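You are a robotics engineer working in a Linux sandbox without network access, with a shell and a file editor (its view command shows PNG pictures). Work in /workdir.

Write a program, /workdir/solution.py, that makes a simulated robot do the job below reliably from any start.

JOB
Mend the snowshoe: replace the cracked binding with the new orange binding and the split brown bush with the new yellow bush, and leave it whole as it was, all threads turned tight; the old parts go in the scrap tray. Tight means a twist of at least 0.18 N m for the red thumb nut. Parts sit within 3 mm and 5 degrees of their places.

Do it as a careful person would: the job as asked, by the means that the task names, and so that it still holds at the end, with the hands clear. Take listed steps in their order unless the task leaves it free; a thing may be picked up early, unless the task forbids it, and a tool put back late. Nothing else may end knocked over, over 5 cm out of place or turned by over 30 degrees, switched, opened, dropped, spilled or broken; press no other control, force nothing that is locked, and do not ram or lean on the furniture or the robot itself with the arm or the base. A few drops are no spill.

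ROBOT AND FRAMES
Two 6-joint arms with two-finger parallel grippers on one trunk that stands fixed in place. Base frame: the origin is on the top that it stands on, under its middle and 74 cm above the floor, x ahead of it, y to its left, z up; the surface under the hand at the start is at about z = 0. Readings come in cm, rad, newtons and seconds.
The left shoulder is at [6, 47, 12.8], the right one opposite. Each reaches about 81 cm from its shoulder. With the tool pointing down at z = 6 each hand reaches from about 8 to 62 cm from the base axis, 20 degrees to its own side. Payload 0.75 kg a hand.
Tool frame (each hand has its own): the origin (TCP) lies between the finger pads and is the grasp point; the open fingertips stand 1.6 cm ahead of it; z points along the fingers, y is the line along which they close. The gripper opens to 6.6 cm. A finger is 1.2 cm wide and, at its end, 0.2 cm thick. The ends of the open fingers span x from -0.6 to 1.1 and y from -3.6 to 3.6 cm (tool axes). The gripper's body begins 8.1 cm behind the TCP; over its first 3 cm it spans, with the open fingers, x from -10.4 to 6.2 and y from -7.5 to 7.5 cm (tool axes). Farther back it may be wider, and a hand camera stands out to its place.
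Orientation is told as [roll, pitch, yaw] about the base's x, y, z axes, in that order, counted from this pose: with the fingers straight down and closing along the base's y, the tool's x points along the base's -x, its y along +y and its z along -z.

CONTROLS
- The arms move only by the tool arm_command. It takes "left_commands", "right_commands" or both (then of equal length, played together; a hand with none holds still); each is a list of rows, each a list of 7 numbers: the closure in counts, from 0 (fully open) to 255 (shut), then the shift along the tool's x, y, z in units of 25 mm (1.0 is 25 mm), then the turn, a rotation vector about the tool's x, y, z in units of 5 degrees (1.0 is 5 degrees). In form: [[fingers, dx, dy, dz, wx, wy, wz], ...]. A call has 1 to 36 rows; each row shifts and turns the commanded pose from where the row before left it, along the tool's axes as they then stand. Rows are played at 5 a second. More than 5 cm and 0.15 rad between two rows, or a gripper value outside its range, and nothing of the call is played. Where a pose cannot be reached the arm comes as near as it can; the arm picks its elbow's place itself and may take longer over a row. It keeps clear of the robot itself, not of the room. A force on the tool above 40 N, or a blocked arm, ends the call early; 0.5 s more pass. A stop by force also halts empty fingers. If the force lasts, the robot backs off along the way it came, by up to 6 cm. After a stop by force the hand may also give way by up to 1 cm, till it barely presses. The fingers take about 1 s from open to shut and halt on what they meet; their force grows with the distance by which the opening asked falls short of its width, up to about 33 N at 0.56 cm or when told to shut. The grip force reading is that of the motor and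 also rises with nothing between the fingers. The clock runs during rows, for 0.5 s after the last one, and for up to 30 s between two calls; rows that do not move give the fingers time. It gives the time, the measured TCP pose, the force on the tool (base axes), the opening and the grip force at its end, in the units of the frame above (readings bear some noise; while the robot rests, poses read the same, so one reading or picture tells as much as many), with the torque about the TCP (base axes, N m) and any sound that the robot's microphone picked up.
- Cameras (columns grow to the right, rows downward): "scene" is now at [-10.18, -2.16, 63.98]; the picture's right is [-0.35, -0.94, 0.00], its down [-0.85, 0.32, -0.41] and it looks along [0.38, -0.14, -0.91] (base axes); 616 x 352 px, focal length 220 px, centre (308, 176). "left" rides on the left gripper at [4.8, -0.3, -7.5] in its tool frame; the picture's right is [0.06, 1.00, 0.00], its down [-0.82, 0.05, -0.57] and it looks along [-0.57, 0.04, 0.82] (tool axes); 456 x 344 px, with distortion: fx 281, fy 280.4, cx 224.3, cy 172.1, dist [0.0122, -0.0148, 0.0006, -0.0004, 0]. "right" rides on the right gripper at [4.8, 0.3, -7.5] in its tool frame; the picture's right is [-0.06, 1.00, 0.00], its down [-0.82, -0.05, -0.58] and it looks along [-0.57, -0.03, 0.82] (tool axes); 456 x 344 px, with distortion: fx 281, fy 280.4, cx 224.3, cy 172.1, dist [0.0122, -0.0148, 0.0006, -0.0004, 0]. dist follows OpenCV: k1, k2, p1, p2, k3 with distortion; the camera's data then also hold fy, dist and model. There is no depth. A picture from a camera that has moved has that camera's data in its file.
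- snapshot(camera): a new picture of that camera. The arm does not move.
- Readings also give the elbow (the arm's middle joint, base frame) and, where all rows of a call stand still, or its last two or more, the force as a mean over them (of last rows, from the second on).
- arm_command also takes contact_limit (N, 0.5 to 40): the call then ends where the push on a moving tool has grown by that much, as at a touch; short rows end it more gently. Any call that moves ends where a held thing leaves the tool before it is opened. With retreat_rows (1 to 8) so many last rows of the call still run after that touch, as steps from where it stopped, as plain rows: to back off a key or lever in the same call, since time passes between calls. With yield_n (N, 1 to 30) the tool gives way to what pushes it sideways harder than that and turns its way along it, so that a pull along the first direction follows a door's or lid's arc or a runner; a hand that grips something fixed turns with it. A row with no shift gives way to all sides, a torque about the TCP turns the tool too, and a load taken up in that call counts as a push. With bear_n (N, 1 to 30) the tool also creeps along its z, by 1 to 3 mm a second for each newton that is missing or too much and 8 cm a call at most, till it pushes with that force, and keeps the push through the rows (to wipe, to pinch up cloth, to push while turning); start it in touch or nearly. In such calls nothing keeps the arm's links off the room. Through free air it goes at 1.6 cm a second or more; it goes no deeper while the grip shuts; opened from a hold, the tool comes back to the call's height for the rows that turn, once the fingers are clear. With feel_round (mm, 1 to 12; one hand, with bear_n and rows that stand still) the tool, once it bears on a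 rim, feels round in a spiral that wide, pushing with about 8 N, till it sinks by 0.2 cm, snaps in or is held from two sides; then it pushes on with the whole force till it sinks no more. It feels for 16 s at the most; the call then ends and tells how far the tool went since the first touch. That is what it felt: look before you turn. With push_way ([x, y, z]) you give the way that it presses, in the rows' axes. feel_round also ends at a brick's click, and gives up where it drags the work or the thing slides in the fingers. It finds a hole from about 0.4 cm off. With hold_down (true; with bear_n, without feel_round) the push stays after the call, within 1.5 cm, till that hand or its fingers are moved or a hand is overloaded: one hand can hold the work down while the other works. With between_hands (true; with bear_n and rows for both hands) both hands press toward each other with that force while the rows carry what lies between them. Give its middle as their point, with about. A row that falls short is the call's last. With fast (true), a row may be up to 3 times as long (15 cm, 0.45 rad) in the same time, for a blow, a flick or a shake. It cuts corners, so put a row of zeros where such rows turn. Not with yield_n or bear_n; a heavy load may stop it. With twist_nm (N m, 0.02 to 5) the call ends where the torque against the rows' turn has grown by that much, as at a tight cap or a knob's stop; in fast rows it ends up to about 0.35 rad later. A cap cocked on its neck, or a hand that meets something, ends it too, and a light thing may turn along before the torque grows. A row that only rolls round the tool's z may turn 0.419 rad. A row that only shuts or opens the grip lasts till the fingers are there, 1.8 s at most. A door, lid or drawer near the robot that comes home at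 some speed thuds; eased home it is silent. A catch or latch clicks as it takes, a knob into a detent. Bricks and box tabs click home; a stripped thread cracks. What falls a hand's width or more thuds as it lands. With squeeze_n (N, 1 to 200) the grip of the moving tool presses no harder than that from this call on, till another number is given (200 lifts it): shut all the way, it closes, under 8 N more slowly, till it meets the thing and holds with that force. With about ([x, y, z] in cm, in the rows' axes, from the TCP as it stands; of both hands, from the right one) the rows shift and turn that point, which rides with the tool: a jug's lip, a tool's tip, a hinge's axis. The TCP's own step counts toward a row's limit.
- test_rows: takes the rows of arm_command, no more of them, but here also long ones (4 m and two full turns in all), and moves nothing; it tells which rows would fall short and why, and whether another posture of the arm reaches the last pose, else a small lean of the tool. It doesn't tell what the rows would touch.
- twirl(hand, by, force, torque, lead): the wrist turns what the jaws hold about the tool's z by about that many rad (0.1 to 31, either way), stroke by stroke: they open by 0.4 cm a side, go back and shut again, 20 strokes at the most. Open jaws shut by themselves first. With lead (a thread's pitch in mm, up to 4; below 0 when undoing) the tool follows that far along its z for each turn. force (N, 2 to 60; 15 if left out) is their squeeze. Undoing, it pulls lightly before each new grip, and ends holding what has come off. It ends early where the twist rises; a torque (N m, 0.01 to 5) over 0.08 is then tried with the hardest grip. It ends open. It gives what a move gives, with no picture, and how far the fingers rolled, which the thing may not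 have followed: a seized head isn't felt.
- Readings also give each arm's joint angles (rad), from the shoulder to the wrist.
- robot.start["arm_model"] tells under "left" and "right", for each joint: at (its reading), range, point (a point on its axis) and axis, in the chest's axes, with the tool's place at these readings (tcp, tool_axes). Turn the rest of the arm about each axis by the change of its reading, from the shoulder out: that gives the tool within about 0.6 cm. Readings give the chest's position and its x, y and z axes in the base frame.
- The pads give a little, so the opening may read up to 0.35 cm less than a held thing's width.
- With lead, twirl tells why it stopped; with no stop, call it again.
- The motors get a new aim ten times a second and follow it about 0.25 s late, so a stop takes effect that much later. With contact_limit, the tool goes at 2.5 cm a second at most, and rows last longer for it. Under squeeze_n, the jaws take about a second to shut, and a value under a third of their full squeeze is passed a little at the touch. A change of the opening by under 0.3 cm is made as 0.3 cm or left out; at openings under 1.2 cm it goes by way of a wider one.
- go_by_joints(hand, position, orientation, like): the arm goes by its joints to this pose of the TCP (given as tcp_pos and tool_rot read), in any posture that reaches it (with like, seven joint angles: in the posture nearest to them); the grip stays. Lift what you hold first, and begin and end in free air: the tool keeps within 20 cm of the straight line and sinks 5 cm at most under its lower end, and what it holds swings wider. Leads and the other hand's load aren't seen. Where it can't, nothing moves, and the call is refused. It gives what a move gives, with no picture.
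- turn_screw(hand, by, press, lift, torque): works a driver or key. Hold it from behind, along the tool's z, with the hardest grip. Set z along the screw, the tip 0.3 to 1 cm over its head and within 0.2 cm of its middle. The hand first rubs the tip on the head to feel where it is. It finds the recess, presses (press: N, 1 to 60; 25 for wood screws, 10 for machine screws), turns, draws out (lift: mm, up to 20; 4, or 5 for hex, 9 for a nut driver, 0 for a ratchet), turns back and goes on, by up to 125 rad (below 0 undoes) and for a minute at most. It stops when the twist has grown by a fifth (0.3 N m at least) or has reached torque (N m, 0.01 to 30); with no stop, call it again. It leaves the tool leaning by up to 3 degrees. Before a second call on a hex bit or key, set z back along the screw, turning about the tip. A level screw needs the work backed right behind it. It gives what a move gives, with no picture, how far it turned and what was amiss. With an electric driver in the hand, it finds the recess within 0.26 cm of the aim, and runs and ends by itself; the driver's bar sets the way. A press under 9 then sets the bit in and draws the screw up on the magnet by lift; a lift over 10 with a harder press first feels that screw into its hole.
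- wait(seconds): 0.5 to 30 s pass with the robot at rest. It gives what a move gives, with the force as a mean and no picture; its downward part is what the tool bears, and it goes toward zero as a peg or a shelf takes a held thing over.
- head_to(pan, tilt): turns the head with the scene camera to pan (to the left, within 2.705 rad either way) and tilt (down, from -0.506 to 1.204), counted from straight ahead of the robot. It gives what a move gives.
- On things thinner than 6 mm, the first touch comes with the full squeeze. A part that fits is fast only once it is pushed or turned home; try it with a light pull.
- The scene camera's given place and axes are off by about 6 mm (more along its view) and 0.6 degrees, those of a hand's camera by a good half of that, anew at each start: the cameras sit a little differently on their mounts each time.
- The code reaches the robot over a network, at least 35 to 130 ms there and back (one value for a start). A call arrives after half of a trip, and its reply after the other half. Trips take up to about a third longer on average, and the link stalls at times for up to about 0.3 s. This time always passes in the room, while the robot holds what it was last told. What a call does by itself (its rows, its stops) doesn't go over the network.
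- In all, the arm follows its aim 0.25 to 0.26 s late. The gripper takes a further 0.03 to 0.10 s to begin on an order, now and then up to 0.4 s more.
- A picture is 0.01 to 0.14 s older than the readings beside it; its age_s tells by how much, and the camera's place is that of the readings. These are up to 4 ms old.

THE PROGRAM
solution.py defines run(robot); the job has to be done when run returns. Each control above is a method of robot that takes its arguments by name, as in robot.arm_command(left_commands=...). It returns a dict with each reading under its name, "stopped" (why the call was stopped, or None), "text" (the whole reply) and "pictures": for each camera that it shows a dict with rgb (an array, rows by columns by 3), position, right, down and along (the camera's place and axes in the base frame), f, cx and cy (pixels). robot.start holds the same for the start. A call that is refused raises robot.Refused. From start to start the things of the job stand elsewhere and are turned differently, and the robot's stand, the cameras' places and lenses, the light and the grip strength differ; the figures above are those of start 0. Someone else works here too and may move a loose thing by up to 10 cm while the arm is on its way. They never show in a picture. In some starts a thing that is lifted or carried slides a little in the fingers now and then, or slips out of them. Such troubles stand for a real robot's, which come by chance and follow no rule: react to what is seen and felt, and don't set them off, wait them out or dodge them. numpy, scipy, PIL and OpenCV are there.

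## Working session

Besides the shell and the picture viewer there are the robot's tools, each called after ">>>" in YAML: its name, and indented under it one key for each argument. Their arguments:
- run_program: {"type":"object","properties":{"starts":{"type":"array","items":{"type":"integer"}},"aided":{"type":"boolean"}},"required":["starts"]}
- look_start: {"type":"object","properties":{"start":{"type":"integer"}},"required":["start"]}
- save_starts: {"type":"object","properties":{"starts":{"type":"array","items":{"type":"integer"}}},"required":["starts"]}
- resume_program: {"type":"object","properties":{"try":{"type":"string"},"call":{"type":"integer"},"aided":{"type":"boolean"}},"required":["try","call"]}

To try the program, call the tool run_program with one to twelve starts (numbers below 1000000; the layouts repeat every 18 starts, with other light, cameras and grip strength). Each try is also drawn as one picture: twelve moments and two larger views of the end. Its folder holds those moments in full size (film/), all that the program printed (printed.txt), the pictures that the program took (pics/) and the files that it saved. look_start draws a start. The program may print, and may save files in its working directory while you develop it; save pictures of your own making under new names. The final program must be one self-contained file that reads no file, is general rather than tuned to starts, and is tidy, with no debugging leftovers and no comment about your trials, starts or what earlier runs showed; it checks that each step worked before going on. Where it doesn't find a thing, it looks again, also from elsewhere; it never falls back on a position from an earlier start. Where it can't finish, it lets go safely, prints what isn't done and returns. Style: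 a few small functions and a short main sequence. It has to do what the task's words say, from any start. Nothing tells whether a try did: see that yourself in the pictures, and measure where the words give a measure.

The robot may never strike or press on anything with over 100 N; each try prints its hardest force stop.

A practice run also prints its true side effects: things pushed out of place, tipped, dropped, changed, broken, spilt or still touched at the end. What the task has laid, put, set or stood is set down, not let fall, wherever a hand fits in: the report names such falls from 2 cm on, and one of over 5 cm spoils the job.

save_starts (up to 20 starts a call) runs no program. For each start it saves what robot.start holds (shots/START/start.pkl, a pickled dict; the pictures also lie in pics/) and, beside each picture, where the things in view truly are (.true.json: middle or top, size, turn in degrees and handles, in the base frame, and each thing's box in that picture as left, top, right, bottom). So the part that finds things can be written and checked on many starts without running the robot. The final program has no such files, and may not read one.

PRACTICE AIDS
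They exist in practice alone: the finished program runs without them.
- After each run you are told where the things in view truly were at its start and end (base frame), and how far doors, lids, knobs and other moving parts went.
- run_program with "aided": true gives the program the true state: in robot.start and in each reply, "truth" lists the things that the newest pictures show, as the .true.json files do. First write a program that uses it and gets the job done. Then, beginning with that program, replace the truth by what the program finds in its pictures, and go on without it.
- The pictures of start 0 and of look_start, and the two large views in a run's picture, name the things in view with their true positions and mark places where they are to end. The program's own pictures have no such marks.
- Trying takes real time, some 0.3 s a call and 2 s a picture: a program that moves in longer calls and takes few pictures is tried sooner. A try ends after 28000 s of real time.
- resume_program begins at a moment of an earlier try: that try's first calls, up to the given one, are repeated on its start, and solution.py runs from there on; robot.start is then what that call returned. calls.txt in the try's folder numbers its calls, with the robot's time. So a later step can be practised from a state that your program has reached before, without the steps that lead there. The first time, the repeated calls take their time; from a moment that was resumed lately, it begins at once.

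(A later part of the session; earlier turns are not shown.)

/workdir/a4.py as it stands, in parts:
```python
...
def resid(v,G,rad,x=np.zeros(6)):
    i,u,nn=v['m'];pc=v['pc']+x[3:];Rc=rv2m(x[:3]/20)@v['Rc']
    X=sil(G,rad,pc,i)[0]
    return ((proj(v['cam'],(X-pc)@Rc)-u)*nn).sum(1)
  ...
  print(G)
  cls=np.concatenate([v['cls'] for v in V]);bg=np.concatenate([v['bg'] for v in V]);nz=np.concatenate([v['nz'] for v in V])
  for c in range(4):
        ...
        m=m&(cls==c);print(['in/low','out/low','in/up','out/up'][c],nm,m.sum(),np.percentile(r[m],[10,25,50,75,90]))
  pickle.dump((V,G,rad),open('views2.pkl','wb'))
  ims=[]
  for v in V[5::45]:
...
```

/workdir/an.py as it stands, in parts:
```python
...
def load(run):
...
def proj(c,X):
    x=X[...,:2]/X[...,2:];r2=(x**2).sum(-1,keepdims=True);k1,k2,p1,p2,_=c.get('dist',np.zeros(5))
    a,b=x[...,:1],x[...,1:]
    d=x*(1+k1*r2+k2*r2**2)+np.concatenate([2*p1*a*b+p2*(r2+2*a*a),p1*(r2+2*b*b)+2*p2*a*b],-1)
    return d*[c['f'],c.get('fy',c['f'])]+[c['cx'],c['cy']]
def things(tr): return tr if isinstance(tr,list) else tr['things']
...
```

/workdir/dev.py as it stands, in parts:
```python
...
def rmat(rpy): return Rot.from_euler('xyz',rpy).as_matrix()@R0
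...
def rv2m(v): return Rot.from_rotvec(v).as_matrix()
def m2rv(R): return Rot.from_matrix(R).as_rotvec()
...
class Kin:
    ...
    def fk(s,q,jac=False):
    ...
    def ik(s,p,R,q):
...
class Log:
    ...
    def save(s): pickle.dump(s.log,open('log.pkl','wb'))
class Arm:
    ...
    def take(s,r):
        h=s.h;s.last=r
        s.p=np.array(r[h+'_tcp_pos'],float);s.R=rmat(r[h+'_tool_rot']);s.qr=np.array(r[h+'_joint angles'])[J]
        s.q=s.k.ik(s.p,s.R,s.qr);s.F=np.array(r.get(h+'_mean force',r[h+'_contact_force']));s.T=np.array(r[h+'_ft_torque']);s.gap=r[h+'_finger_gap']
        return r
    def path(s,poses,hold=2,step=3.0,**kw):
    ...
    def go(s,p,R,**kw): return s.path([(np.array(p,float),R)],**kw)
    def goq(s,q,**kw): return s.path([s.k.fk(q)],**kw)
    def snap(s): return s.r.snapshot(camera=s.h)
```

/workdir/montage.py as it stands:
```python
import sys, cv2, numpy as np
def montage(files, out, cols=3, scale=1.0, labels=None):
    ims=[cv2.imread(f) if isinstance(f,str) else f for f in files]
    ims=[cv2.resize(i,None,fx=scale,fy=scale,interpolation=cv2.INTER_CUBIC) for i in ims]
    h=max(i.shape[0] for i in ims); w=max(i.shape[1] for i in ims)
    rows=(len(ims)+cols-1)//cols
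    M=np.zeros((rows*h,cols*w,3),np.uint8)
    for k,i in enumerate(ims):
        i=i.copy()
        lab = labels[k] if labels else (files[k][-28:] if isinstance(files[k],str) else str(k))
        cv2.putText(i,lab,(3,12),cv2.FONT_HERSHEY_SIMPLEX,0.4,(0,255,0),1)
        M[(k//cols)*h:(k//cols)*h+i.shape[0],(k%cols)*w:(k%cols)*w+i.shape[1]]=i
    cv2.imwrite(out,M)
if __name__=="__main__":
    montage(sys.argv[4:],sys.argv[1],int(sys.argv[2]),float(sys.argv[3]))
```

View /workdir/v/a.png

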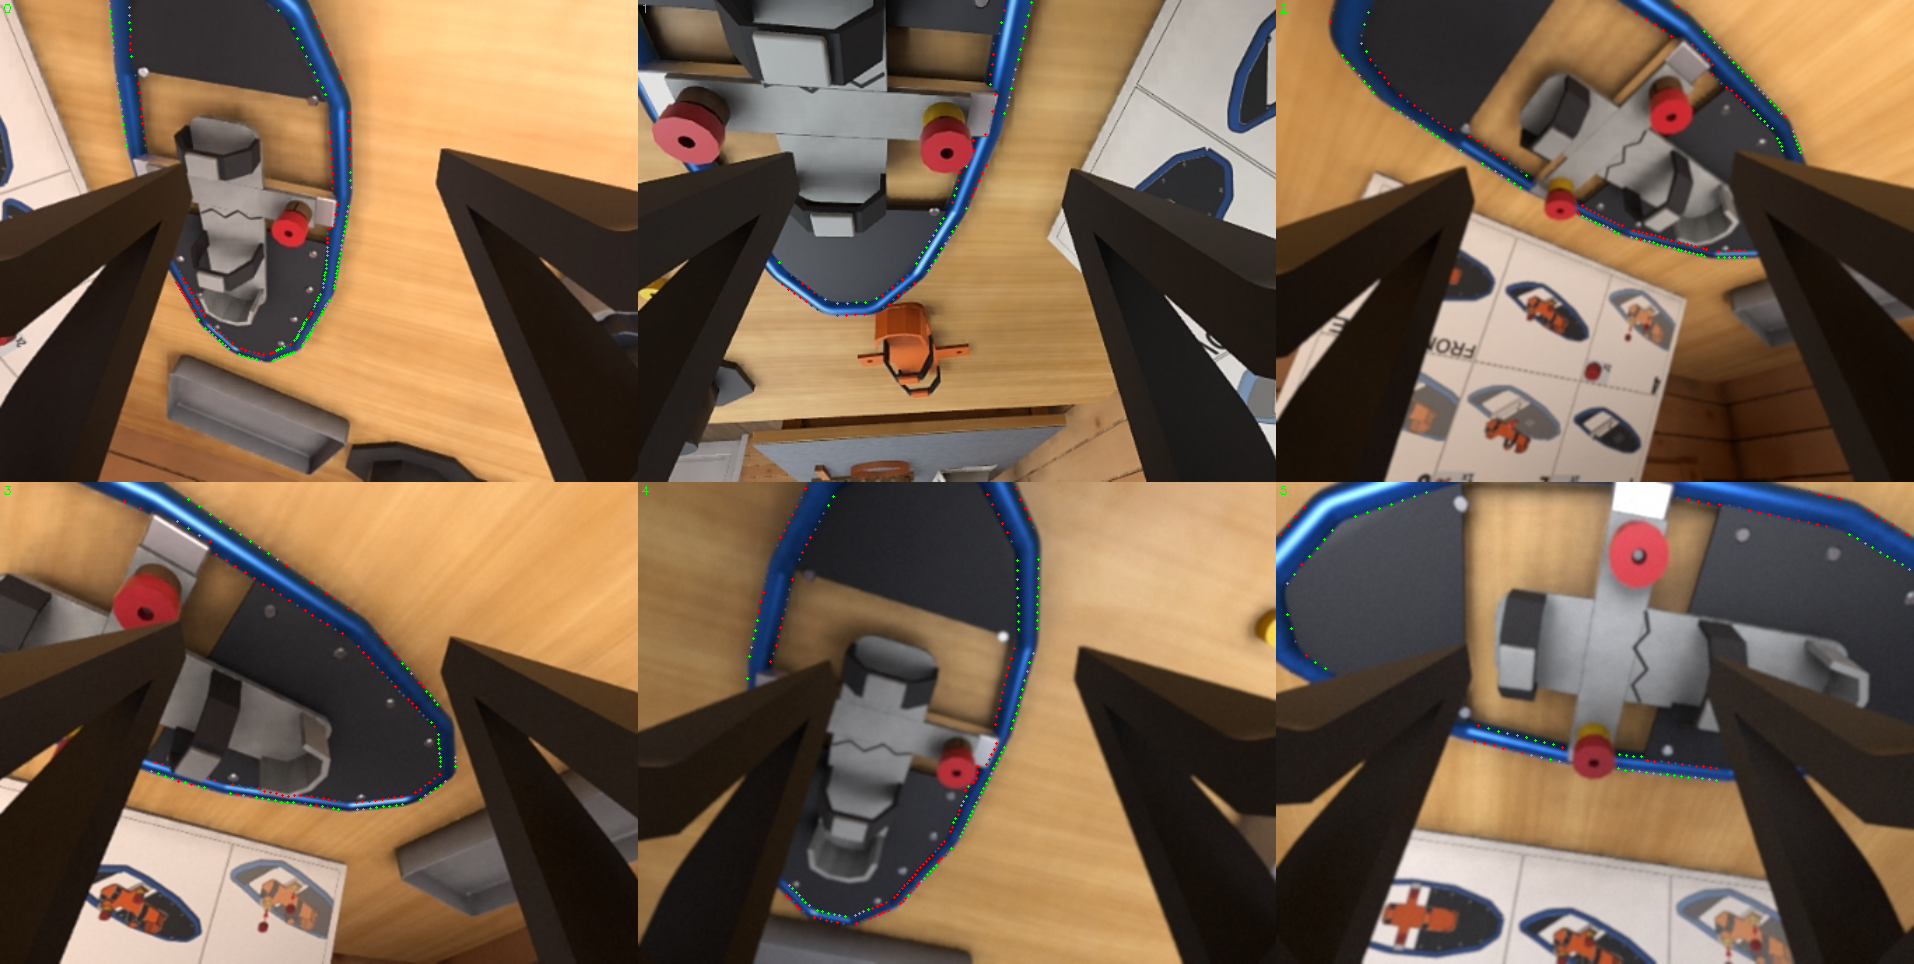

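```bash
cd /workdir; python3 - <<'E'
s=open('a4.py').read()
s=s[:s.index("  cls=np.concatenate")]+"  pickle.dump((V,G,rad),open('views2.pkl','wb'))\n"
open('a4.py','w').write(s)
E
python3 a4.py >/dev/null; cat > a5.py <<'E'
from an import *
import a4,sys
from a4 import resid
V,G,rad=pickle.load(open('views2.pkl','rb'))
runs=['005_start4','005_start22','005_start7'];KK={};C0={}
for r in runs:
    st,K,_=load(r);KK[r]=K;C0[r]=np.array([t['centre'] for t in things(st['truth']) if t['name']=='red thumb nut']).mean(0)*[1,1,0]
# per view information
def full(v,x):
    r=resid(v,G,rad,x);pc=v['pc']+x[3:];Rc=rv2m(x[:3]/20)@v['Rc']
    return np.concatenate([r]+[3*(proj(v['cam'],(X-pc)@Rc)-u) for X,u in v['holes']])
for v in V:
    r=full(v,np.zeros(6));w=1/(1+(r/.5)**2);Jx=np.array([(full(v,1e-4*e)-r)/1e-4 for e in np.eye(6)]).T
    H=Jx.T*w@Jx/1.0+np.eye(6)*1e-3;v['x0']=-np.linalg.solve(H+np.eye(6),Jx.T*w@r)
    v['cov']=np.linalg.inv(H);v['W']=np.linalg.cholesky(np.linalg.inv(v['cov']+np.eye(6)*.02**2)).T
    k=KK[v['run']][v['h']];_,_,Jm=k.fk(v['q'],True)
    # crude gravity torque: masses at the forearm middle, wrist and tool
    v['Jz']=Jm[2]/40
def campose(v,x,mode):
    k=KK[v['run']][v['h']];q=v['q']+x[:6]
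    if 'g' in mode:q=q+x[12:18]*v['Jz']
    if 'b' in mode:q=q+x[18:24]*np.sign(v['dq'])
    p,R=k.fk(q);p=p+R@x[9:12]*20;R=R@rv2m(x[6:9])
    return R@v['Rtc'],p+R@v['ptc']
for run in runs:
  vs=[v for v in V if v['run']==run]
  for mode in ['','s','sg','sgb']:
    def res(x,raw=False):
        out=[];Rs=rv2m(x[48:51]*([1,1,1] if 's' in mode else [0,0,1]));ps=C0[run]+x[51:54]*20*([0,0,0])
        for v in vs:
            Rc,pc=campose(v,x[:24] if v['h']=='right' else x[24:48],mode);Rc=Rs.T@Rc;pc=Rs.T@(pc-ps)
            d=np.r_[20*m2rv(Rc@v['Rc'].T),pc-v['pc']]-v['x0'];out.append(d if raw else v['W']@d)
        return np.array(out) if raw else np.r_[np.ravel(out),x*10]
    s=least_squares(res,np.zeros(54),loss='soft_l1');x=s.x
    print(run,mode,'cost %.0f'%s.cost,'shoe',(x[48:54]*1000).round(1), 'mad',np.median(np.abs(res(x,True)),0)*10)
    for o in(0,24):print('      ',np.round(x[o:o+24]*1000).astype(int).reshape(4,6).tolist())
E
time python3 a5.py
```

```text
005_start4  cost 191 shoe [ 0.  0.  8.  0.  0.  0.] mad [ 0.36  0.6   0.29  0.71  0.6   0.59]
       [[34, 9, -21, -75, 4, -30], [-2, 3, -30, -5, -1, -17], [0, 0, 0, 0, 0, 0], [0, 0, 0, 0, 0, 0]]
       [[-14, -6, 4, 13, 19, 8], [-1, 0, -8, -5, 28, 27], [0, 0, 0, 0, 0, 0], [0, 0, 0, 0, 0, 0]]
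005_start4 s cost 166 shoe [ 0.9 -6.1  7.8  0.   0.   0. ] mad [ 0.42  0.28  0.3   0.33  0.58  0.52]
       [[36, 7, -19, -77, 2, -28], [-2, 2, -28, -4, -1, -15], [0, 0, 0, 0, 0, 0], [0, 0, 0, 0, 0, 0]]
       [[-13, -7, 5, 11, 18, 8], [-3, 0, -8, -4, 27, 27], [0, 0, 0, 0, 0, 0], [0, 0, 0, 0, 0, 0]]
005_start4 sg cost 128 shoe [ 1.2 -6.3  7.4  0.   0.   0. ] mad [ 0.37  0.38  0.3   0.43  0.55  0.4 ]
       [[36, 12, -30, -78, 4, -28], [-1, 1, -28, -3, 0, -11], [0, 5, -13, -15, 5, -1], [0, 0, 0, 0, 0, 0]]
       [[-13, -6, 2, 11, 19, 8], [-3, 0, -8, -4, 27, 30], [0, 1, -3, -2, -4, 2], [0, 0, 0, 0, 0, 0]]
005_start4 sgb cost 125 shoe [ 1.1 -6.4  7.4  0.   0.   0. ] mad [ 0.37  0.38  0.32  0.42  0.55  0.41]
       [[36, 11, -29, -78, 3, -28], [-2, 1, -28, -3, 0, -11], [0, 5, -12, -15, 4, -1], [0, 0, 0, 0, 0, 0]]
       [[-13, -6, 2, 11, 19, 8], [-3, 0, -8, -4, 27, 30], [0, 1, -2, 1, -5, 2], [0, 0, 0, 0, 0, 0]]
005_start22  cost 194 shoe [ 0.   0.   8.4  0.   0.   0. ] mad [ 0.31  0.6   0.42  0.51  0.62  0.52]
       [[35, 8, -21, -77, 5, -29], [-2, 4, -29, -10, -18, 6], [0, 0, 0, 0, 0, 0], [0, 0, 0, 0, 0, 0]]
       [[-14, -7, 3, 13, 18, 8], [-1, -10, -8, -13, 3, 6], [0, 0, 0, 0, 0, 0], [0, 0, 0, 0, 0, 0]]
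005_start22 s cost 180 shoe [ 1.1 -4.6  8.1  0.   0.   0. ] mad [ 0.34  0.47  0.42  0.49  0.62  0.72]
       [[37, 6, -19, -79, 3, -27], [-1, 3, -27, -9, -17, 8], [0, 0, 0, 0, 0, 0], [0, 0, 0, 0, 0, 0]]
       [[-13, -7, 4, 12, 18, 8], [-2, -11, -8, -13, 2, 6], [0, 0, 0, 0, 0, 0], [0, 0, 0, 0, 0, 0]]
005_start22 sg cost 143 shoe [ 1.6 -5.   7.2  0.   0.   0. ] mad [ 0.36  0.53  0.41  0.52  0.59  0.56]
       [[37, 13, -27, -79, 5, -27], [-1, 1, -27, -8, -16, 12], [0, 7, -9, -16, 6, -1], [0, 0, 0, 0, 0, 0]]
       [[-13, -5, -1, 11, 19, 8], [-3, -10, -8, -13, 2, 7], [0, 2, -5, 0, -2, 1], [0, 0, 0, 0, 0, 0]]
005_start22 sgb cost 138 shoe [ 1.6 -5.3  7.2  0.   0.   0. ] mad [ 0.32  0.54  0.39  0.47  0.53  0.56]
       [[37, 13, -26, -80, 4, -27], [-1, 1, -27, -8, -16, 11], [0, 6, -8, -18, 5, -1], [0, 0, 0, 0, 0, 0]]
       [[-13, -4, -2, 11, 19, 8], [-3, -10, -8, -13, 2, 8], [0, 2, -6, 2, -1, 2], [0, 0, 0, 0, 0, 0]]
005_start7  cost 399 shoe [ 0.   0.  -4.9  0.   0.   0. ] mad [ 0.7   0.85  0.45  0.74  1.46  1.18]
       [[-7, -9, 11, 59, -28, 44], [6, -2, 44, 27, 2, -42], [0, 0, 0, 0, 0, 0], [0, 0, 0, 0, 0, 0]]
       [[-4, -9, 11, 42, -34, -36], [-7, -1, 36, 42, -3, -35], [0, 0, 0, 0, 0, 0], [0, 0, 0, 0, 0, 0]]
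005_start7 s cost 361 shoe [ 8.1  6.5 -6.6  0.   0.   0. ] mad [ 0.76  1.21  0.41  1.2   1.31  1.5 ]
       [[-11, -14, 16, 64, -31, 42], [4, -2, 42, 27, 0, -34], [0, 0, 0, 0, 0, 0], [0, 0, 0, 0, 0, 0]]
       [[-3, -2, 3, 42, -28, -36], [-7, 1, 36, 39, -2, -44], [0, 0, 0, 0, 0, 0], [0, 0, 0, 0, 0, 0]]
005_start7 sg cost 231 shoe [ 5.8  2.9 -4.9  0.   0.   0. ] mad [ 0.63  1.2   0.44  1.02  1.25  1.14]
       [[-10, -34, 37, 63, -30, 42], [6, 0, 42, 25, -1, -25], [0, -12, 25, -27, -4, 0], [0, 0, 0, 0, 0, 0]]
       [[-4, -32, 39, 42, -33, -36], [-5, 3, 36, 38, -2, -34], [0, -17, 36, -20, -29, 0], [0, 0, 0, 0, 0, 0]]
005_start7 sgb cost 217 shoe [ 6.1  2.  -4.6  0.   0.   0. ] mad [ 0.61  1.16  0.46  0.94  1.21  1.09]
       [[-9, -39, 39, 61, -29, 42], [5, 0, 42, 24, -2, -18], [0, -14, 28, -25, -17, 0], [1, -1, -1, 0, 0, 0]]
       [[-4, -31, 38, 41, -33, -36], [-5, 3, 36, 38, -2, -34], [0, -16, 35, -20, -29, 0], [0, 1, 0, 0, 1, 0]]
real	2m1.270s
user	2m18.567s
sys	0m0.312s
```

```bash
cd /workdir
cat >> dev.py <<'E'
def things(tr): return tr if isinstance(tr,list) else tr['things']
class CArm(Arm):
    def __init__(s,robot,h,d):
        s.d=np.array(d)*1e-3;super().__init__(robot,h)
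    def true(s): return s.k.fk(s.q+s.d)
    def qfor(s,p,R): return s.k.ik(np.array(p,float),R,s.q+s.d)-s.d
    def to(s,p,R,bias=0,**kw): return s.goq(s.qfor(p,R)+bias,**kw)
    def resync(s): s.cp,s.cR,s.qc=s.p.copy(),s.R.copy(),s.q.copy()
    def fine(s,p,R,n=5,tol=.08):
        qd=s.qfor(p,R)
        for i in range(n):
            if np.linalg.norm((s.true()[0]-p)*[1,1,.5])<tol:break
            s.goq(s.qc+(qd-s.q),hold=1);s.show('  fine',p)
    def show(s,tag,p=None):
        t,R=s.true();r=s.last
        print(f"{tag} t={r['time_s']} p={np.round(t,2)} tilt={np.round(np.degrees(R[:2,2]),1)} q5={s.q[5]:.2f} e={np.round(1000*(s.qc-s.q))} F={np.round(s.F,1)} T={s.T} gap={s.gap} ff={r[s.h+'_finger_force']} stop={r['stopped']}", '' if p is None else f'err={np.round(10*(t-p),1)}')
        known=('time_s','left_','right_','chest','head','left joints','right joints')
        for l in r['text'].split('\n'):
            if not l.startswith(known):print('      |',l)
    def tr(s,*names):
        r=s.snap()
        for t in things(r['truth']):
            if 'centre' in t and any(n in t['name'] for n in names):print('      T',t['name'],t['centre'],t['yaw'],t['tilt'])
E
cat > solution.py <<'E'
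import sys; sys.path.insert(0,'/workdir')
from dev import *
np.set_printoptions(precision=2,suppress=True,linewidth=200)
def run(robot):
    robot=Log(robot)
    l=Arm(robot,'left');l.go([30,42,25],rmat([0,0,0]))
    a=CArm(robot,'right',[36,7,-19,-77,2,-56])
    R=rmat([0,0,1.1]);S=np.array([26.2,-4.5,0])
    a.grip=80
    a.to(S+[0,0,12],R);a.show('above')
    a.to(S+[0,0,8],R);a.show('hover');a.fine(S+[0,0,7.5],R);a.tr('nut','snowshoe')
    a.goq(a.qc+a.qfor(S+[0,0,5.2],R)-a.q);a.show('down');a.fine(S+[0,0,5.2],R);a.tr('nut','snowshoe')
    a.grip=255;a.path([],hold=3,squeeze_n=30);a.show('shut');a.tr('nut','snowshoe')
    for i in range(3):
        a.take(robot.twirl(hand='right',by=-6.3,force=30,lead=-1.5));a.show('twirl');a.tr('nut','snowshoe')
        if a.gap<2.8: break
    robot.save()
E
```

```text
(no output)
```

>>> run_program:
  starts: [4]
  aided: true

```text
start 4: the program ran to its end; ended at 156 s after 24 calls; force stops 0; side effects: shoe nut is still touched; picture: runs/006_start4/film.png
truly, at the start (base frame, cm): orange binding middle [37.4, -38.3, 2.7], turned -79.0 degrees; yellow bush middle [37.8, -4.5, 3.1], turned -90.0 degrees; new yellow bush middle [15.1, -24.5, 0.6], turned 57.0 degrees; red thumb nut middle [37.8, -4.5, 4.4], turned -90.0 degrees; red thumb nut middle [26.2, -4.5, 4.4], turned -90.0 degrees; cracked binding middle [32.0, -1.0, 4.7], turned -90.0 degrees; scrap tray top [32.6, 40.2, 0.4], turned -104.0 degrees; blue snowshoe middle [32.0, 0.1, 2.5], turned -90.0 degrees; snowshoe leaflet middle [57.6, 4.2, 13.3], turned -90.0 degrees; scrap tray middle [32.6, 40.2, 1.8], turned -104.0 degrees
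truly, at the end (base frame, cm): orange binding middle [37.4, -38.3, 2.7], turned -79.0 degrees; yellow bush middle [37.1, -6.0, 3.1], turned -92.0 degrees; new yellow bush middle [15.1, -24.5, 0.6], turned 57.0 degrees; red thumb nut middle [37.1, -6.0, 4.4], turned -92.0 degrees; red thumb nut middle [25.5, -5.6, 4.5], turned 84.0 degrees; cracked binding middle [31.4, -2.3, 4.7], turned -92.0 degrees; split brown bush middle [25.5, -5.5, 3.1], turned -90.0 degrees; scrap tray top [32.6, 40.2, 0.4], turned -104.0 degrees; blue snowshoe middle [31.4, -1.2, 2.5], turned -92.0 degrees; scrap tray middle [32.6, 40.2, 1.8], turned -104.0 degrees; snowshoe leaflet middle [57.6, 4.2, 13.3], turned -90.0 degrees
.6] T=[ 0.32 -0.29 -0.04] gap=4.51 ff=0.0 stop=None err=[ 0.6 -0.8 -1.8]
  fine t=17.2 p=[26.03 -4.54  5.03] tilt=[-0.4 -0.1] q5=0.08 e=[ 1. -1.  5.  9. -1. -9.] F=[1.8 2.3 2.9] T=[-0.17 -0.05  0.02] gap=4.51 ff=0.1 stop=None err=[-1.7 -0.4 -1.7]
  fine t=18.1 p=[26.17 -4.61  5.04] tilt=[ 0.  -0.4] q5=0.08 e=[  0.  -3.   4.  13.  -4. -10.] F=[-2.  -5.2  0.2] T=[ 0.31 -0.07 -0.11] gap=4.51 ff=0.2 stop=None err=[-0.3 -1.1 -1.6]
      T red thumb nut [37.8, -4.5, 4.4] -90.0 0
      T red thumb nut [26.2, -4.5, 4.4] -90.0 0
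      T blue snowshoe [32.0, 0.1, 2.5] -90.0 0
      T snowshoe leaflet [57.6, 4.2, 13.3] -90.0 0
shut t=19.7 p=[26.15 -4.6   5.04] tilt=[-0.  -0.3] q5=0.08 e=[ 0. -2.  2. 11. -1. -3.] F=[-1.  -2.4  0.9] T=[-0.27 -0.06 -0.02] gap=2.33 ff=32.8 stop=None 
      T red thumb nut [37.8, -4.5, 4.4] -90.0 0
      T red thumb nut [26.2, -4.5, 4.4] -90.0 0
      T blue snowshoe [32.0, 0.1, 2.5] -90.0 0
      T snowshoe leaflet [57.6, 4.2, 13.3] -90.0 0
twirl t=87.8 p=[26.13 -4.43  4.15] tilt=[ 0.2 -1.1] q5=-3.05 e=[  -6.  -25.    9.   22.    4. 3119.] F=[0.1 1.4 0.2] T=[-0.08  0.15 -0.04] gap=6.6 ff=0.1 stop=None 
      | fingers rolled: -2.391
      | strokes: 5
      T red thumb nut [37.7, -4.6, 4.4] -89.0 0
      T red thumb nut [26.2, -4.9, 4.5] 42.0 0
      T blue snowshoe [31.8, -0.1, 2.5] -89.0 0
      T snowshoe leaflet [57.6, 4.2, 13.3] -90.0 0
twirl t=129.8 p=[26.28 -4.27  4.11] tilt=[ 0.5 -2.1] q5=-2.85 e=[  -9.  -41.   34.   34.  -17. 2923.] F=[-3.  -4.5 -1.6] T=[ 0.22 -0.15 -0.02] gap=6.58 ff=0.0 stop=the force on the tool changed by as much as was asked; the commanded pose is now the measured one 
      | stopped: the force on the tool changed by as much as was asked; the commanded pose is now the measured one
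      | fingers rolled: -0.209
      | strokes: 1
      T red thumb nut [37.6, -4.5, 4.4] -89.0 0
      T red thumb nut [26.0, -4.7, 4.5] 53.0 0
      T blue snowshoe [31.8, 0.0, 2.5] -89.0 0
      T snowshoe leaflet [57.6, 4.2, 13.3] -90.0 0
twirl t=156.4 p=[26.06 -4.42  4.17] tilt=[ 0.4 -2.6] q5=-3.05 e=[ -13.  -38.   31.   35.  -27. 3120.] F=[2.4 3.2 0.5] T=[ 0.1   0.34 -0.16] gap=1.87 ff=32.8 stop=the arm has no room for the strokes 
      | fingers rolled: -0.942
      | strokes: 3
      | stopped: the arm has no room for the strokes
      T red thumb nut [37.1, -6.0, 4.4] -92.0 0
      T red thumb nut [25.5, -5.6, 4.5] 84.0 0
      T blue snowshoe [31.4, -1.2, 2.5] -92.0 0
      T snowshoe leaflet [57.6, 4.2, 13.3] -90.0 0
```

```bash
cd /workdir; cat > last.sh <<'E'
#!/bin/bash
d=$(ls -d runs/* | tail -1); echo $d
python3 - $d "$@" <<'P'
import sys,glob,cv2
from montage import montage
fs=[f for f in sorted(glob.glob(sys.argv[1]+'/pics/*.png')) if '/000_' not in f]
if len(sys.argv)>2: fs=eval('fs['+sys.argv[2]+']')
ims=[cv2.imread(f) if 'scene' in f else cv2.rotate(cv2.imread(f),cv2.ROTATE_180) for f in fs]
montage(ims,'v/a.png',4 if len(ims)>6 else 3,1,[f[-14:] for f in fs])
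P
E
chmod +x last.sh; ./last.sh; cat $(ls -d runs/* | tail -1)/printed.txt
```

```text
runs/006_start4
above t=5.9 p=[26.35 -4.81 12.2 ] tilt=[ 0.7 -0.3] q5=0.09 e=[-0.  9. -7. 13. -2. -8.] F=[ -8.7 -17.3  -3.6] T=[ 0.3  -0.15 -0.07] gap=4.51 ff=0.1 stop=None 
hover t=7.3 p=[26.45 -4.5   8.66] tilt=[0.9 0.4] q5=0.09 e=[ 0. 12.  3. 11. -2. -5.] F=[2.  3.4 6.8] T=[-0.42  0.15  0.02] gap=4.51 ff=0.1 stop=None 
  fine t=8.2 p=[26.28 -4.45  7.6 ] tilt=[ 0.4 -0. ] q5=0.09 e=[ -1.  12.   7.  17.  -3. -10.] F=[2.2 2.6 6.6] T=[-0.43  0.12  0.02] gap=4.51 ff=0.1 stop=None err=[0.8 0.5 1. ]
  fine t=9.2 p=[26.07 -4.42  7.48] tilt=[-0.3  0.1] q5=0.08 e=[ -2.  10.   9.  11.  -4. -12.] F=[1.6 4.3 6.7] T=[-0.4   0.12  0.02] gap=4.51 ff=0.1 stop=None err=[-1.3  0.8 -0.2]
  fine t=10.2 p=[26.17 -4.49  7.31] tilt=[-0.1 -0.2] q5=0.08 e=[-3.  6. 10. 11. -5. -8.] F=[0.6 4.1 5.8] T=[-0.17  0.24 -0.07] gap=4.51 ff=0.1 stop=None err=[-0.3  0.1 -1.9]
  fine t=11.1 p=[26.17 -4.51  7.31] tilt=[-0.1 -0.3] q5=0.08 e=[-4.  1. 10. 12. -6. -5.] F=[3.8 6.6 4.7] T=[-0.2   0.21 -0.03] gap=4.51 ff=0.0 stop=None err=[-0.3 -0.1 -1.9]
  fine t=12.1 p=[26.12 -4.58  7.1 ] tilt=[-0.2 -0.3] q5=0.08 e=[-4. -4.  5. 12. -2. -3.] F=[ 3.6 10.4  4.3] T=[-0.39  0.11  0.11] gap=4.51 ff=0.0 stop=None err=[-0.8 -0.8 -4. ]
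      T red thumb nut [37.8, -4.5, 4.4] -90.0 0
      T red thumb nut [26.2, -4.5, 4.4] -90.0 0
      T blue snowshoe [32.0, 0.1, 2.5] -90.0 0
      T snowshoe leaflet [57.6, 4.2, 13.3] -90.0 0
down t=13.3 p=[26.3  -4.29  6.1 ] tilt=[0.1 0.7] q5=0.08 e=[ -3.   8.  17.   8. -14.  -1.] F=[1.5 4.2 6.4] T=[-0.39  0.14  0.08] gap=4.51 ff=0.0 stop=None 
  fine t=14.2 p=[26.26 -4.54  5.01] tilt=[-0. -0.] q5=0.09 e=[-1.  5. 15.  7. -9. -5.] F=[2.2 4.9 6.6] T=[-0.34  0.29  0.03] gap=4.51 ff=0.0 stop=None err=[ 0.6 -0.4 -1.9]
  fine t=15.2 p=[26.35 -4.61  5.01] tilt=[ 0.2 -0.2] q5=0.09 e=[ 1.  3. 12. 12. -6. -9.] F=[-1.8 -3.5  2.5] T=[ 0.32 -0.11 -0.08] gap=4.51 ff=0.1 stop=None err=[ 1.5 -1.1 -1.9]
  fine t=16.2 p=[26.26 -4.58  5.02] tilt=[ 0.2 -0.1] q5=0.08 e=[ 1.  2.  8. 16. -0. -9.] F=[0.1 0.  1.6] T=[ 0.32 -0.29 -0.04] gap=4.51 ff=0.0 stop=None err=[ 0.6 -0.8 -1.8]
  fine t=17.2 p=[26.03 -4.54  5.03] tilt=[-0.4 -0.1] q5=0.08 e=[ 1. -1.  5.  9. -1. -9.] F=[1.8 2.3 2.9] T=[-0.17 -0.05  0.02] gap=4.51 ff=0.1 stop=None err=[-1.7 -0.4 -1.7]
  fine t=18.1 p=[26.17 -4.61  5.04] tilt=[ 0.  -0.4] q5=0.08 e=[  0.  -3.   4.  13.  -4. -10.] F=[-2.  -5.2  0.2] T=[ 0.31 -0.07 -0.11] gap=4.51 ff=0.2 stop=None err=[-0.3 -1.1 -1.6]
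      T red thumb nut [37.8, -4.5, 4.4] -90.0 0
      T red thumb nut [26.2, -4.5, 4.4] -90.0 0
      T blue snowshoe [32.0, 0.1, 2.5] -90.0 0
      T snowshoe leaflet [57.6, 4.2, 13.3] -90.0 0
shut t=19.7 p=[26.15 -4.6   5.04] tilt=[-0.  -0.3] q5=0.08 e=[ 0. -2.  2. 11. -1. -3.] F=[-1.  -2.4  0.9] T=[-0.27 -0.06 -0.02] gap=2.33 ff=32.8 stop=None 
      T red thumb nut [37.8, -4.5, 4.4] -90.0 0
      T red thumb nut [26.2, -4.5, 4.4] -90.0 0
      T blue snowshoe [32.0, 0.1, 2.5] -90.0 0
      T snowshoe leaflet [57.6, 4.2, 13.3] -90.0 0
twirl t=87.8 p=[26.13 -4.43  4.15] tilt=[ 0.2 -1.1] q5=-3.05 e=[  -6.  -25.    9.   22.    4. 3119.] F=[0.1 1.4 0.2] T=[-0.08  0.15 -0.04] gap=6.6 ff=0.1 stop=None 
      | fingers rolled: -2.391
      | strokes: 5
      T red thumb nut [37.7, -4.6, 4.4] -89.0 0
      T red thumb nut [26.2, -4.9, 4.5] 42.0 0
      T blue snowshoe [31.8, -0.1, 2.5] -89.0 0
      T snowshoe leaflet [57.6, 4.2, 13.3] -90.0 0
twirl t=129.8 p=[26.28 -4.27  4.11] tilt=[ 0.5 -2.1] q5=-2.85 e=[  -9.  -41.   34.   34.  -17. 2923.] F=[-3.  -4.5 -1.6] T=[ 0.22 -0.15 -0.02] gap=6.58 ff=0.0 stop=the force on the tool changed by as much as was asked; the commanded pose is now the measured one 
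      | stopped: the force on the tool changed by as much as was asked; the commanded pose is now the measured one
      | fingers rolled: -0.209
      | strokes: 1
      T red thumb nut [37.6, -4.5, 4.4] -89.0 0
      T red thumb nut [26.0, -4.7, 4.5] 53.0 0
      T blue snowshoe [31.8, 0.0, 2.5] -89.0 0
      T snowshoe leaflet [57.6, 4.2, 13.3] -90.0 0
twirl t=156.4 p=[26.06 -4.42  4.17] tilt=[ 0.4 -2.6] q5=-3.05 e=[ -13.  -38.   31.   35.  -27. 3120.] F=[2.4 3.2 0.5] T=[ 0.1   0.34 -0.16] gap=1.87 ff=32.8 stop=the arm has no room for the strokes 
      | fingers rolled: -0.942
      | strokes: 3
      | stopped: the arm has no room for the strokes
      T red thumb nut [37.1, -6.0, 4.4] -92.0 0
      T red thumb nut [25.5, -5.6, 4.5] 84.0 0
      T blue snowshoe [31.4, -1.2, 2.5] -92.0 0
      T snowshoe leaflet [57.6, 4.2, 13.3] -90.0 0
```

View /workdir/v/a.png

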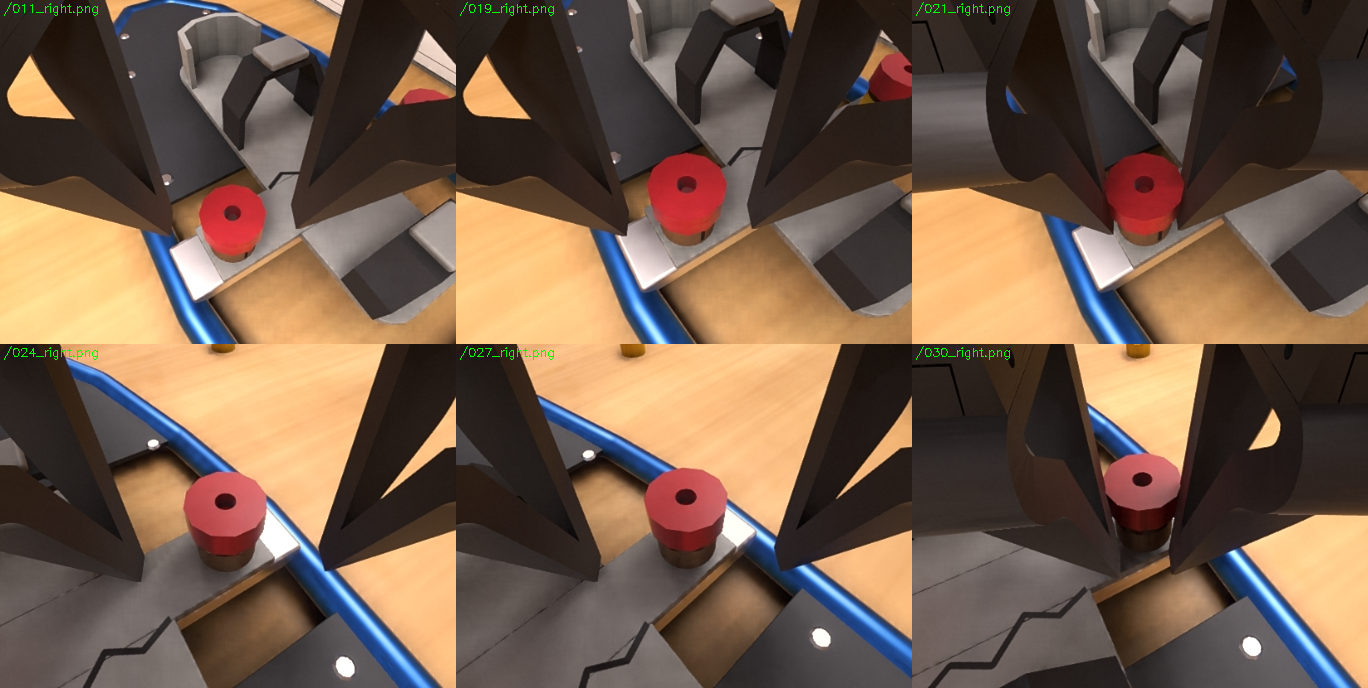

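```bash
cd /workdir
cat >> dev.py <<'E'
    def roll(s,by,rise=0,step=.3,hold=1,**kw):
        n=int(np.ceil(abs(by)/step))
        rows=[[s.grip,0,0,-rise/n/2.5,0,0,float(np.degrees(by/n)/5)]]*n+[[s.grip,0,0,0,0,0,0]]*hold
        r=s.r.arm_command(**{s.h+'_commands':rows},**kw)
        s.cp=s.cp-s.cR[:,2]*rise;s.cR=s.cR@rv2m([0,0,by]);q=s.qc.copy();q[5]+=by;s.qc=s.k.ik(s.cp,s.cR,q)
        s.take(r)
        if r['stopped']:s.resync()
    def jaw(s,g,n=1,**kw): s.grip=g;s.path([],hold=n,**kw)
E
cat > solution.py <<'E'
import sys; sys.path.insert(0,'/workdir')
from dev import *
np.set_printoptions(precision=2,suppress=True,linewidth=200)
def run(robot):
    robot=Log(robot)
    l=Arm(robot,'left');l.go([30,42,25],rmat([0,0,0]))
    a=CArm(robot,'right',[36,7,-19,-77,2,-56])
    R=rmat([0,0,1.1]);S=np.array([26.2,-4.5,0])
    a.grip=100
    a.to(S+[0,0,12],R);a.roll(2.9-a.q[5]);R=R@rv2m([0,0,2.9-.085])
    a.to(S+[0,0,8],R);a.goq(a.qc+a.qfor(S+[0,0,5.7],R)-a.q);a.fine(S+[0,0,5.6],R,n=3,tol=.12);a.tr('nut','snowshoe ')
    a.jaw(255);a.show('shut')
    for i in range(10):
        a.roll(-.015,hold=2);a.show('small')
    a.tr('nut','blue')
    a.roll(-2.9-a.q[5]);a.show('stroke');a.tr('nut','blue')
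    for i in range(5):
        a.jaw(100);a.roll(2.9-a.q[5],step=.41);a.show('back');a.jaw(255);a.roll(-2.9-a.q[5],rise=.1);a.show('stroke');a.tr('nut','blue')
    robot.save()
E
```

```text
(no output)
```

>>> run_program:
  starts: [4]
  aided: true

```text
start 4: the program ran to its end; ended at 82 s after 45 calls; force stops 0; side effects: shoe nut is still touched; picture: runs/007_start4/film.png
truly, at the start (base frame, cm): orange binding middle [37.4, -38.3, 2.7], turned -79.0 degrees; yellow bush middle [37.8, -4.5, 3.1], turned -90.0 degrees; new yellow bush middle [15.1, -24.5, 0.6], turned 57.0 degrees; red thumb nut middle [37.8, -4.5, 4.4], turned -90.0 degrees; red thumb nut middle [26.2, -4.5, 4.4], turned -90.0 degrees; cracked binding middle [32.0, -1.0, 4.7], turned -90.0 degrees; scrap tray top [32.6, 40.2, 0.4], turned -104.0 degrees; blue snowshoe middle [32.0, 0.1, 2.5], turned -90.0 degrees; snowshoe leaflet middle [57.6, 4.2, 13.3], turned -90.0 degrees; scrap tray middle [32.6, 40.2, 1.8], turned -104.0 degrees
truly, at the end (base frame, cm): orange binding middle [37.4, -38.3, 2.7], turned -79.0 degrees; yellow bush middle [37.7, -4.6, 3.1], turned -87.0 degrees; new yellow bush middle [15.1, -24.5, 0.6], turned 57.0 degrees; red thumb nut middle [37.7, -4.6, 4.5], turned -87.0 degrees; red thumb nut middle [26.1, -5.2, 5.0], turned 94.0 degrees; cracked binding middle [31.7, -1.4, 4.7], turned -87.0 degrees; split brown bush middle [26.1, -5.2, 3.1], turned -87.0 degrees; scrap tray top [32.6, 40.2, 0.4], turned -104.0 degrees; blue snowshoe middle [31.7, -0.3, 2.5], turned -87.0 degrees; scrap tray middle [32.6, 40.2, 1.8], turned -104.0 degrees; snowshoe leaflet middle [57.6, 4.2, 13.3], turned -90.0 degrees
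1] gap=2.4 ff=32.5 stop=None 
      T red thumb nut [37.8, -4.5, 4.4] -90.0 0
      T red thumb nut [26.2, -4.6, 4.5] -114.0 0
      T blue snowshoe [32.0, 0.1, 2.5] -90.0 0
back t=33.4 p=[26.14 -4.74  5.29] tilt=[ 0.  -0.4] q5=2.90 e=[ 0.  2.  7. 13. -6. -6.] F=[-0.8 -1.8  2.8] T=[-0.35  0.25  0.02] gap=4.01 ff=0.0 stop=None 
stroke t=39.1 p=[25.97 -4.77  5.35] tilt=[-0.3 -0.5] q5=-2.89 e=[ -1.   1.   7.   8. -10. -14.] F=[0.  3.  3.5] T=[-0.48 -0.03  0.01] gap=2.3 ff=33.5 stop=None 
      T red thumb nut [37.7, -4.5, 4.4] -89.0 0
      T red thumb nut [26.1, -4.6, 4.6] -149.0 0
      T blue snowshoe [31.9, 0.1, 2.5] -89.0 0
back t=43.9 p=[26.04 -4.77  5.28] tilt=[-0.2 -0.5] q5=2.90 e=[-1.  1.  5. 10. -5. -3.] F=[-2.4 -3.8  0.6] T=[ 0.24 -0.13  0.01] gap=4.01 ff=0.0 stop=None 
stroke t=49.6 p=[26.12 -4.97  5.34] tilt=[-0.3 -0.9] q5=-2.89 e=[  2.  -0.   5.  11. -13. -17.] F=[-1.2 -3.8  5.2] T=[-0.07 -0.09 -0.09] gap=2.47 ff=33.1 stop=None 
      T red thumb nut [37.8, -4.5, 4.4] -88.0 0
      T red thumb nut [26.3, -4.9, 4.7] -177.0 0
      T blue snowshoe [31.9, 0.0, 2.5] -88.0 0
back t=54.4 p=[26.07 -4.86  5.36] tilt=[-0.2 -0.8] q5=2.89 e=[ -0.  -1.   7.  11. -11.  -2.] F=[-4.8 -7.  -2. ] T=[ 0.36 -0.22  0.03] gap=4.06 ff=0.1 stop=None 
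stroke t=60.3 p=[26.1  -4.86  5.38] tilt=[-0.1 -0.8] q5=-2.90 e=[ -1.  -2.   6.  14.  -8. -14.] F=[-2.  -4.3  0.3] T=[-0.08 -0.33 -0.02] gap=2.35 ff=33.2 stop=None 
      T red thumb nut [37.7, -4.5, 4.4] -88.0 0
      T red thumb nut [26.1, -4.9, 4.8] 160.0 0
      T blue snowshoe [31.8, -0.1, 2.5] -88.0 0
back t=65.1 p=[26.1  -4.88  5.39] tilt=[-0.3 -0.7] q5=2.89 e=[ 1. -2.  6.  9. -9. -3.] F=[-1.6 -2.4 -2.2] T=[ 0.34 -0.26  0.02] gap=4.03 ff=0.0 stop=None 
stroke t=71.0 p=[26.08 -4.99  5.41] tilt=[-0.4 -1.1] q5=-2.89 e=[  1.  -3.   5.  12. -13. -17.] F=[-5.9 -9.7 -0.5] T=[ 0.   -0.2  -0.07] gap=2.3 ff=33.0 stop=None 
      T red thumb nut [37.7, -4.6, 4.4] -88.0 0
      T red thumb nut [26.1, -5.0, 4.9] 123.0 0
      T blue snowshoe [31.7, -0.2, 2.5] -88.0 0
back t=75.8 p=[26.07 -4.98  5.41] tilt=[-0.4 -1. ] q5=2.90 e=[  1.  -2.   3.  10. -11.  -8.] F=[0.3 2.  0.3] T=[-0.18  0.03  0.06] gap=4.01 ff=0.0 stop=None 
stroke t=81.5 p=[26.12 -5.11  5.51] tilt=[-0.4 -1.4] q5=-2.89 e=[  2.  -4.   6.  13. -19. -15.] F=[ -8.7 -14.7  -5.9] T=[ 0.34 -0.27 -0.08] gap=2.47 ff=32.8 stop=None 
      T red thumb nut [37.7, -4.6, 4.5] -87.0 0
      T red thumb nut [26.1, -5.2, 5.0] 94.0 0
      T blue snowshoe [31.7, -0.3, 2.5] -87.0 0
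```

```bash
cd /workdir; ./last.sh; head -n 36 $(ls -d runs/* | tail -1)/printed.txt
```

```text
runs/007_start4
      T red thumb nut [37.8, -4.5, 4.4] -90.0 0
      T red thumb nut [26.2, -4.5, 4.4] -90.0 0
      T snowshoe leaflet [57.6, 4.2, 13.3] -90.0 0
shut t=12.2 p=[26.2  -4.48  5.51] tilt=[-0.1  0.1] q5=2.90 e=[ 1.  0. 18.  8. -8. -7.] F=[2.7 4.7 7.1] T=[-0.32  0.   -0.01] gap=2.42 ff=32.8 stop=None 
small t=13.3 p=[26.21 -4.48  5.51] tilt=[0.  0.2] q5=2.90 e=[  1.   2.  14.   8.  -4. -18.] F=[ 7.6 13.8 12.2] T=[-0.42  0.12 -0.11] gap=2.42 ff=32.7 stop=None 
small t=14.6 p=[26.2  -4.48  5.51] tilt=[0.1 0.2] q5=2.89 e=[ -0.   3.  13.  10.  -3. -24.] F=[3.8 6.6 9. ] T=[-0.47 -0.13 -0.19] gap=2.42 ff=32.9 stop=None 
small t=15.7 p=[26.2  -4.48  5.51] tilt=[0.  0.2] q5=2.87 e=[  1.   2.  14.   8.  -4. -21.] F=[4.1 8.1 7.2] T=[-0.19 -0.19 -0.17] gap=2.42 ff=33.1 stop=None 
small t=17.1 p=[26.2  -4.48  5.5 ] tilt=[0.1 0.2] q5=2.86 e=[ -0.   2.  15.  10.  -4. -24.] F=[1.3 2.  5.9] T=[-0.07  0.13 -0.28] gap=2.42 ff=32.5 stop=None 
small t=18.2 p=[26.2  -4.47  5.51] tilt=[0.  0.3] q5=2.83 e=[  1.   3.  13.   8.  -2. -11.] F=[ 4.  10.2  8.6] T=[-0.38 -0.06 -0.1 ] gap=2.42 ff=33.0 stop=None 
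small t=19.4 p=[26.2  -4.48  5.51] tilt=[0.1 0.2] q5=2.83 e=[  0.   2.  15.  10.  -4. -27.] F=[4.4 9.4 8.6] T=[-0.27  0.26 -0.12] gap=2.42 ff=33.0 stop=None 
small t=20.5 p=[26.2  -4.47  5.51] tilt=[0.  0.2] q5=2.81 e=[  1.   2.  14.   8.  -4. -14.] F=[ 5.7 12.1  8.4] T=[-0.41 -0.15 -0.13] gap=2.42 ff=32.7 stop=None 
small t=21.7 p=[26.2  -4.48  5.5 ] tilt=[0.1 0.2] q5=2.80 e=[  0.   2.  14.   9.  -4. -21.] F=[ 7.  12.1  9.2] T=[-0.3   0.29 -0.14] gap=2.42 ff=32.7 stop=None 
small t=22.9 p=[26.2  -4.48  5.5 ] tilt=[0.  0.2] q5=2.78 e=[  1.   3.  13.   8.  -3. -19.] F=[4.8 9.8 9.6] T=[ 0.35 -0.37 -0.18] gap=2.42 ff=33.2 stop=None 
small t=24.0 p=[26.2  -4.48  5.5 ] tilt=[0.  0.2] q5=2.76 e=[  1.   2.  15.   8.  -4. -19.] F=[-1.  -0.3  5.9] T=[ 0.31 -0.3  -0.19] gap=2.42 ff=33.4 stop=None 
      T red thumb nut [37.8, -4.5, 4.4] -90.0 0
      T red thumb nut [26.2, -4.5, 4.4] -82.0 0
      T blue snowshoe [32.0, 0.1, 2.5] -90.0 0
stroke t=28.6 p=[26.19 -4.56  5.55] tilt=[-0.1  0.2] q5=-2.91 e=[ 2.  5. 12.  7. -4. -9.] F=[4.9 7.6 9.7] T=[-0.35  0.22 -0.01] gap=2.4 ff=32.5 stop=None 
      T red thumb nut [37.8, -4.5, 4.4] -90.0 0
      T red thumb nut [26.2, -4.6, 4.5] -114.0 0
      T blue snowshoe [32.0, 0.1, 2.5] -90.0 0
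back t=33.4 p=[26.14 -4.74  5.29] tilt=[ 0.  -0.4] q5=2.90 e=[ 0.  2.  7. 13. -6. -6.] F=[-0.8 -1.8  2.8] T=[-0.35  0.25  0.02] gap=4.01 ff=0.0 stop=None 
stroke t=39.1 p=[25.97 -4.77  5.35] tilt=[-0.3 -0.5] q5=-2.89 e=[ -1.   1.   7.   8. -10. -14.] F=[0.  3.  3.5] T=[-0.48 -0.03  0.01] gap=2.3 ff=33.5 stop=None 
      T red thumb nut [37.7, -4.5, 4.4] -89.0 0
      T red thumb nut [26.1, -4.6, 4.6] -149.0 0
      T blue snowshoe [31.9, 0.1, 2.5] -89.0 0
back t=43.9 p=[26.04 -4.77  5.28] tilt=[-0.2 -0.5] q5=2.90 e=[-1.  1.  5. 10. -5. -3.] F=[-2.4 -3.8  0.6] T=[ 0.24 -0.13  0.01] gap=4.01 ff=0.0 stop=None 
stroke t=49.6 p=[26.12 -4.97  5.34] tilt=[-0.3 -0.9] q5=-2.89 e=[  2.  -0.   5.  11. -13. -17.] F=[-1.2 -3.8  5.2] T=[-0.07 -0.09 -0.09] gap=2.47 ff=33.1 stop=None 
      T red thumb nut [37.8, -4.5, 4.4] -88.0 0
      T red thumb nut [26.3, -4.9, 4.7] -177.0 0
      T blue snowshoe [31.9, 0.0, 2.5] -88.0 0
back t=54.4 p=[26.07 -4.86  5.36] tilt=[-0.2 -0.8] q5=2.89 e=[ -0.  -1.   7.  11. -11.  -2.] F=[-4.8 -7.  -2. ] T=[ 0.36 -0.22  0.03] gap=4.06 ff=0.1 stop=None 
stroke t=60.3 p=[26.1  -4.86  5.38] tilt=[-0.1 -0.8] q5=-2.90 e=[ -1.  -2.   6.  14.  -8. -14.] F=[-2.  -4.3  0.3] T=[-0.08 -0.33 -0.02] gap=2.35 ff=33.2 stop=None 
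      T red thumb nut [37.7, -4.5, 4.4] -88.0 0
      T red thumb nut [26.1, -4.9, 4.8] 160.0 0
      T blue snowshoe [31.8, -0.1, 2.5] -88.0 0
```

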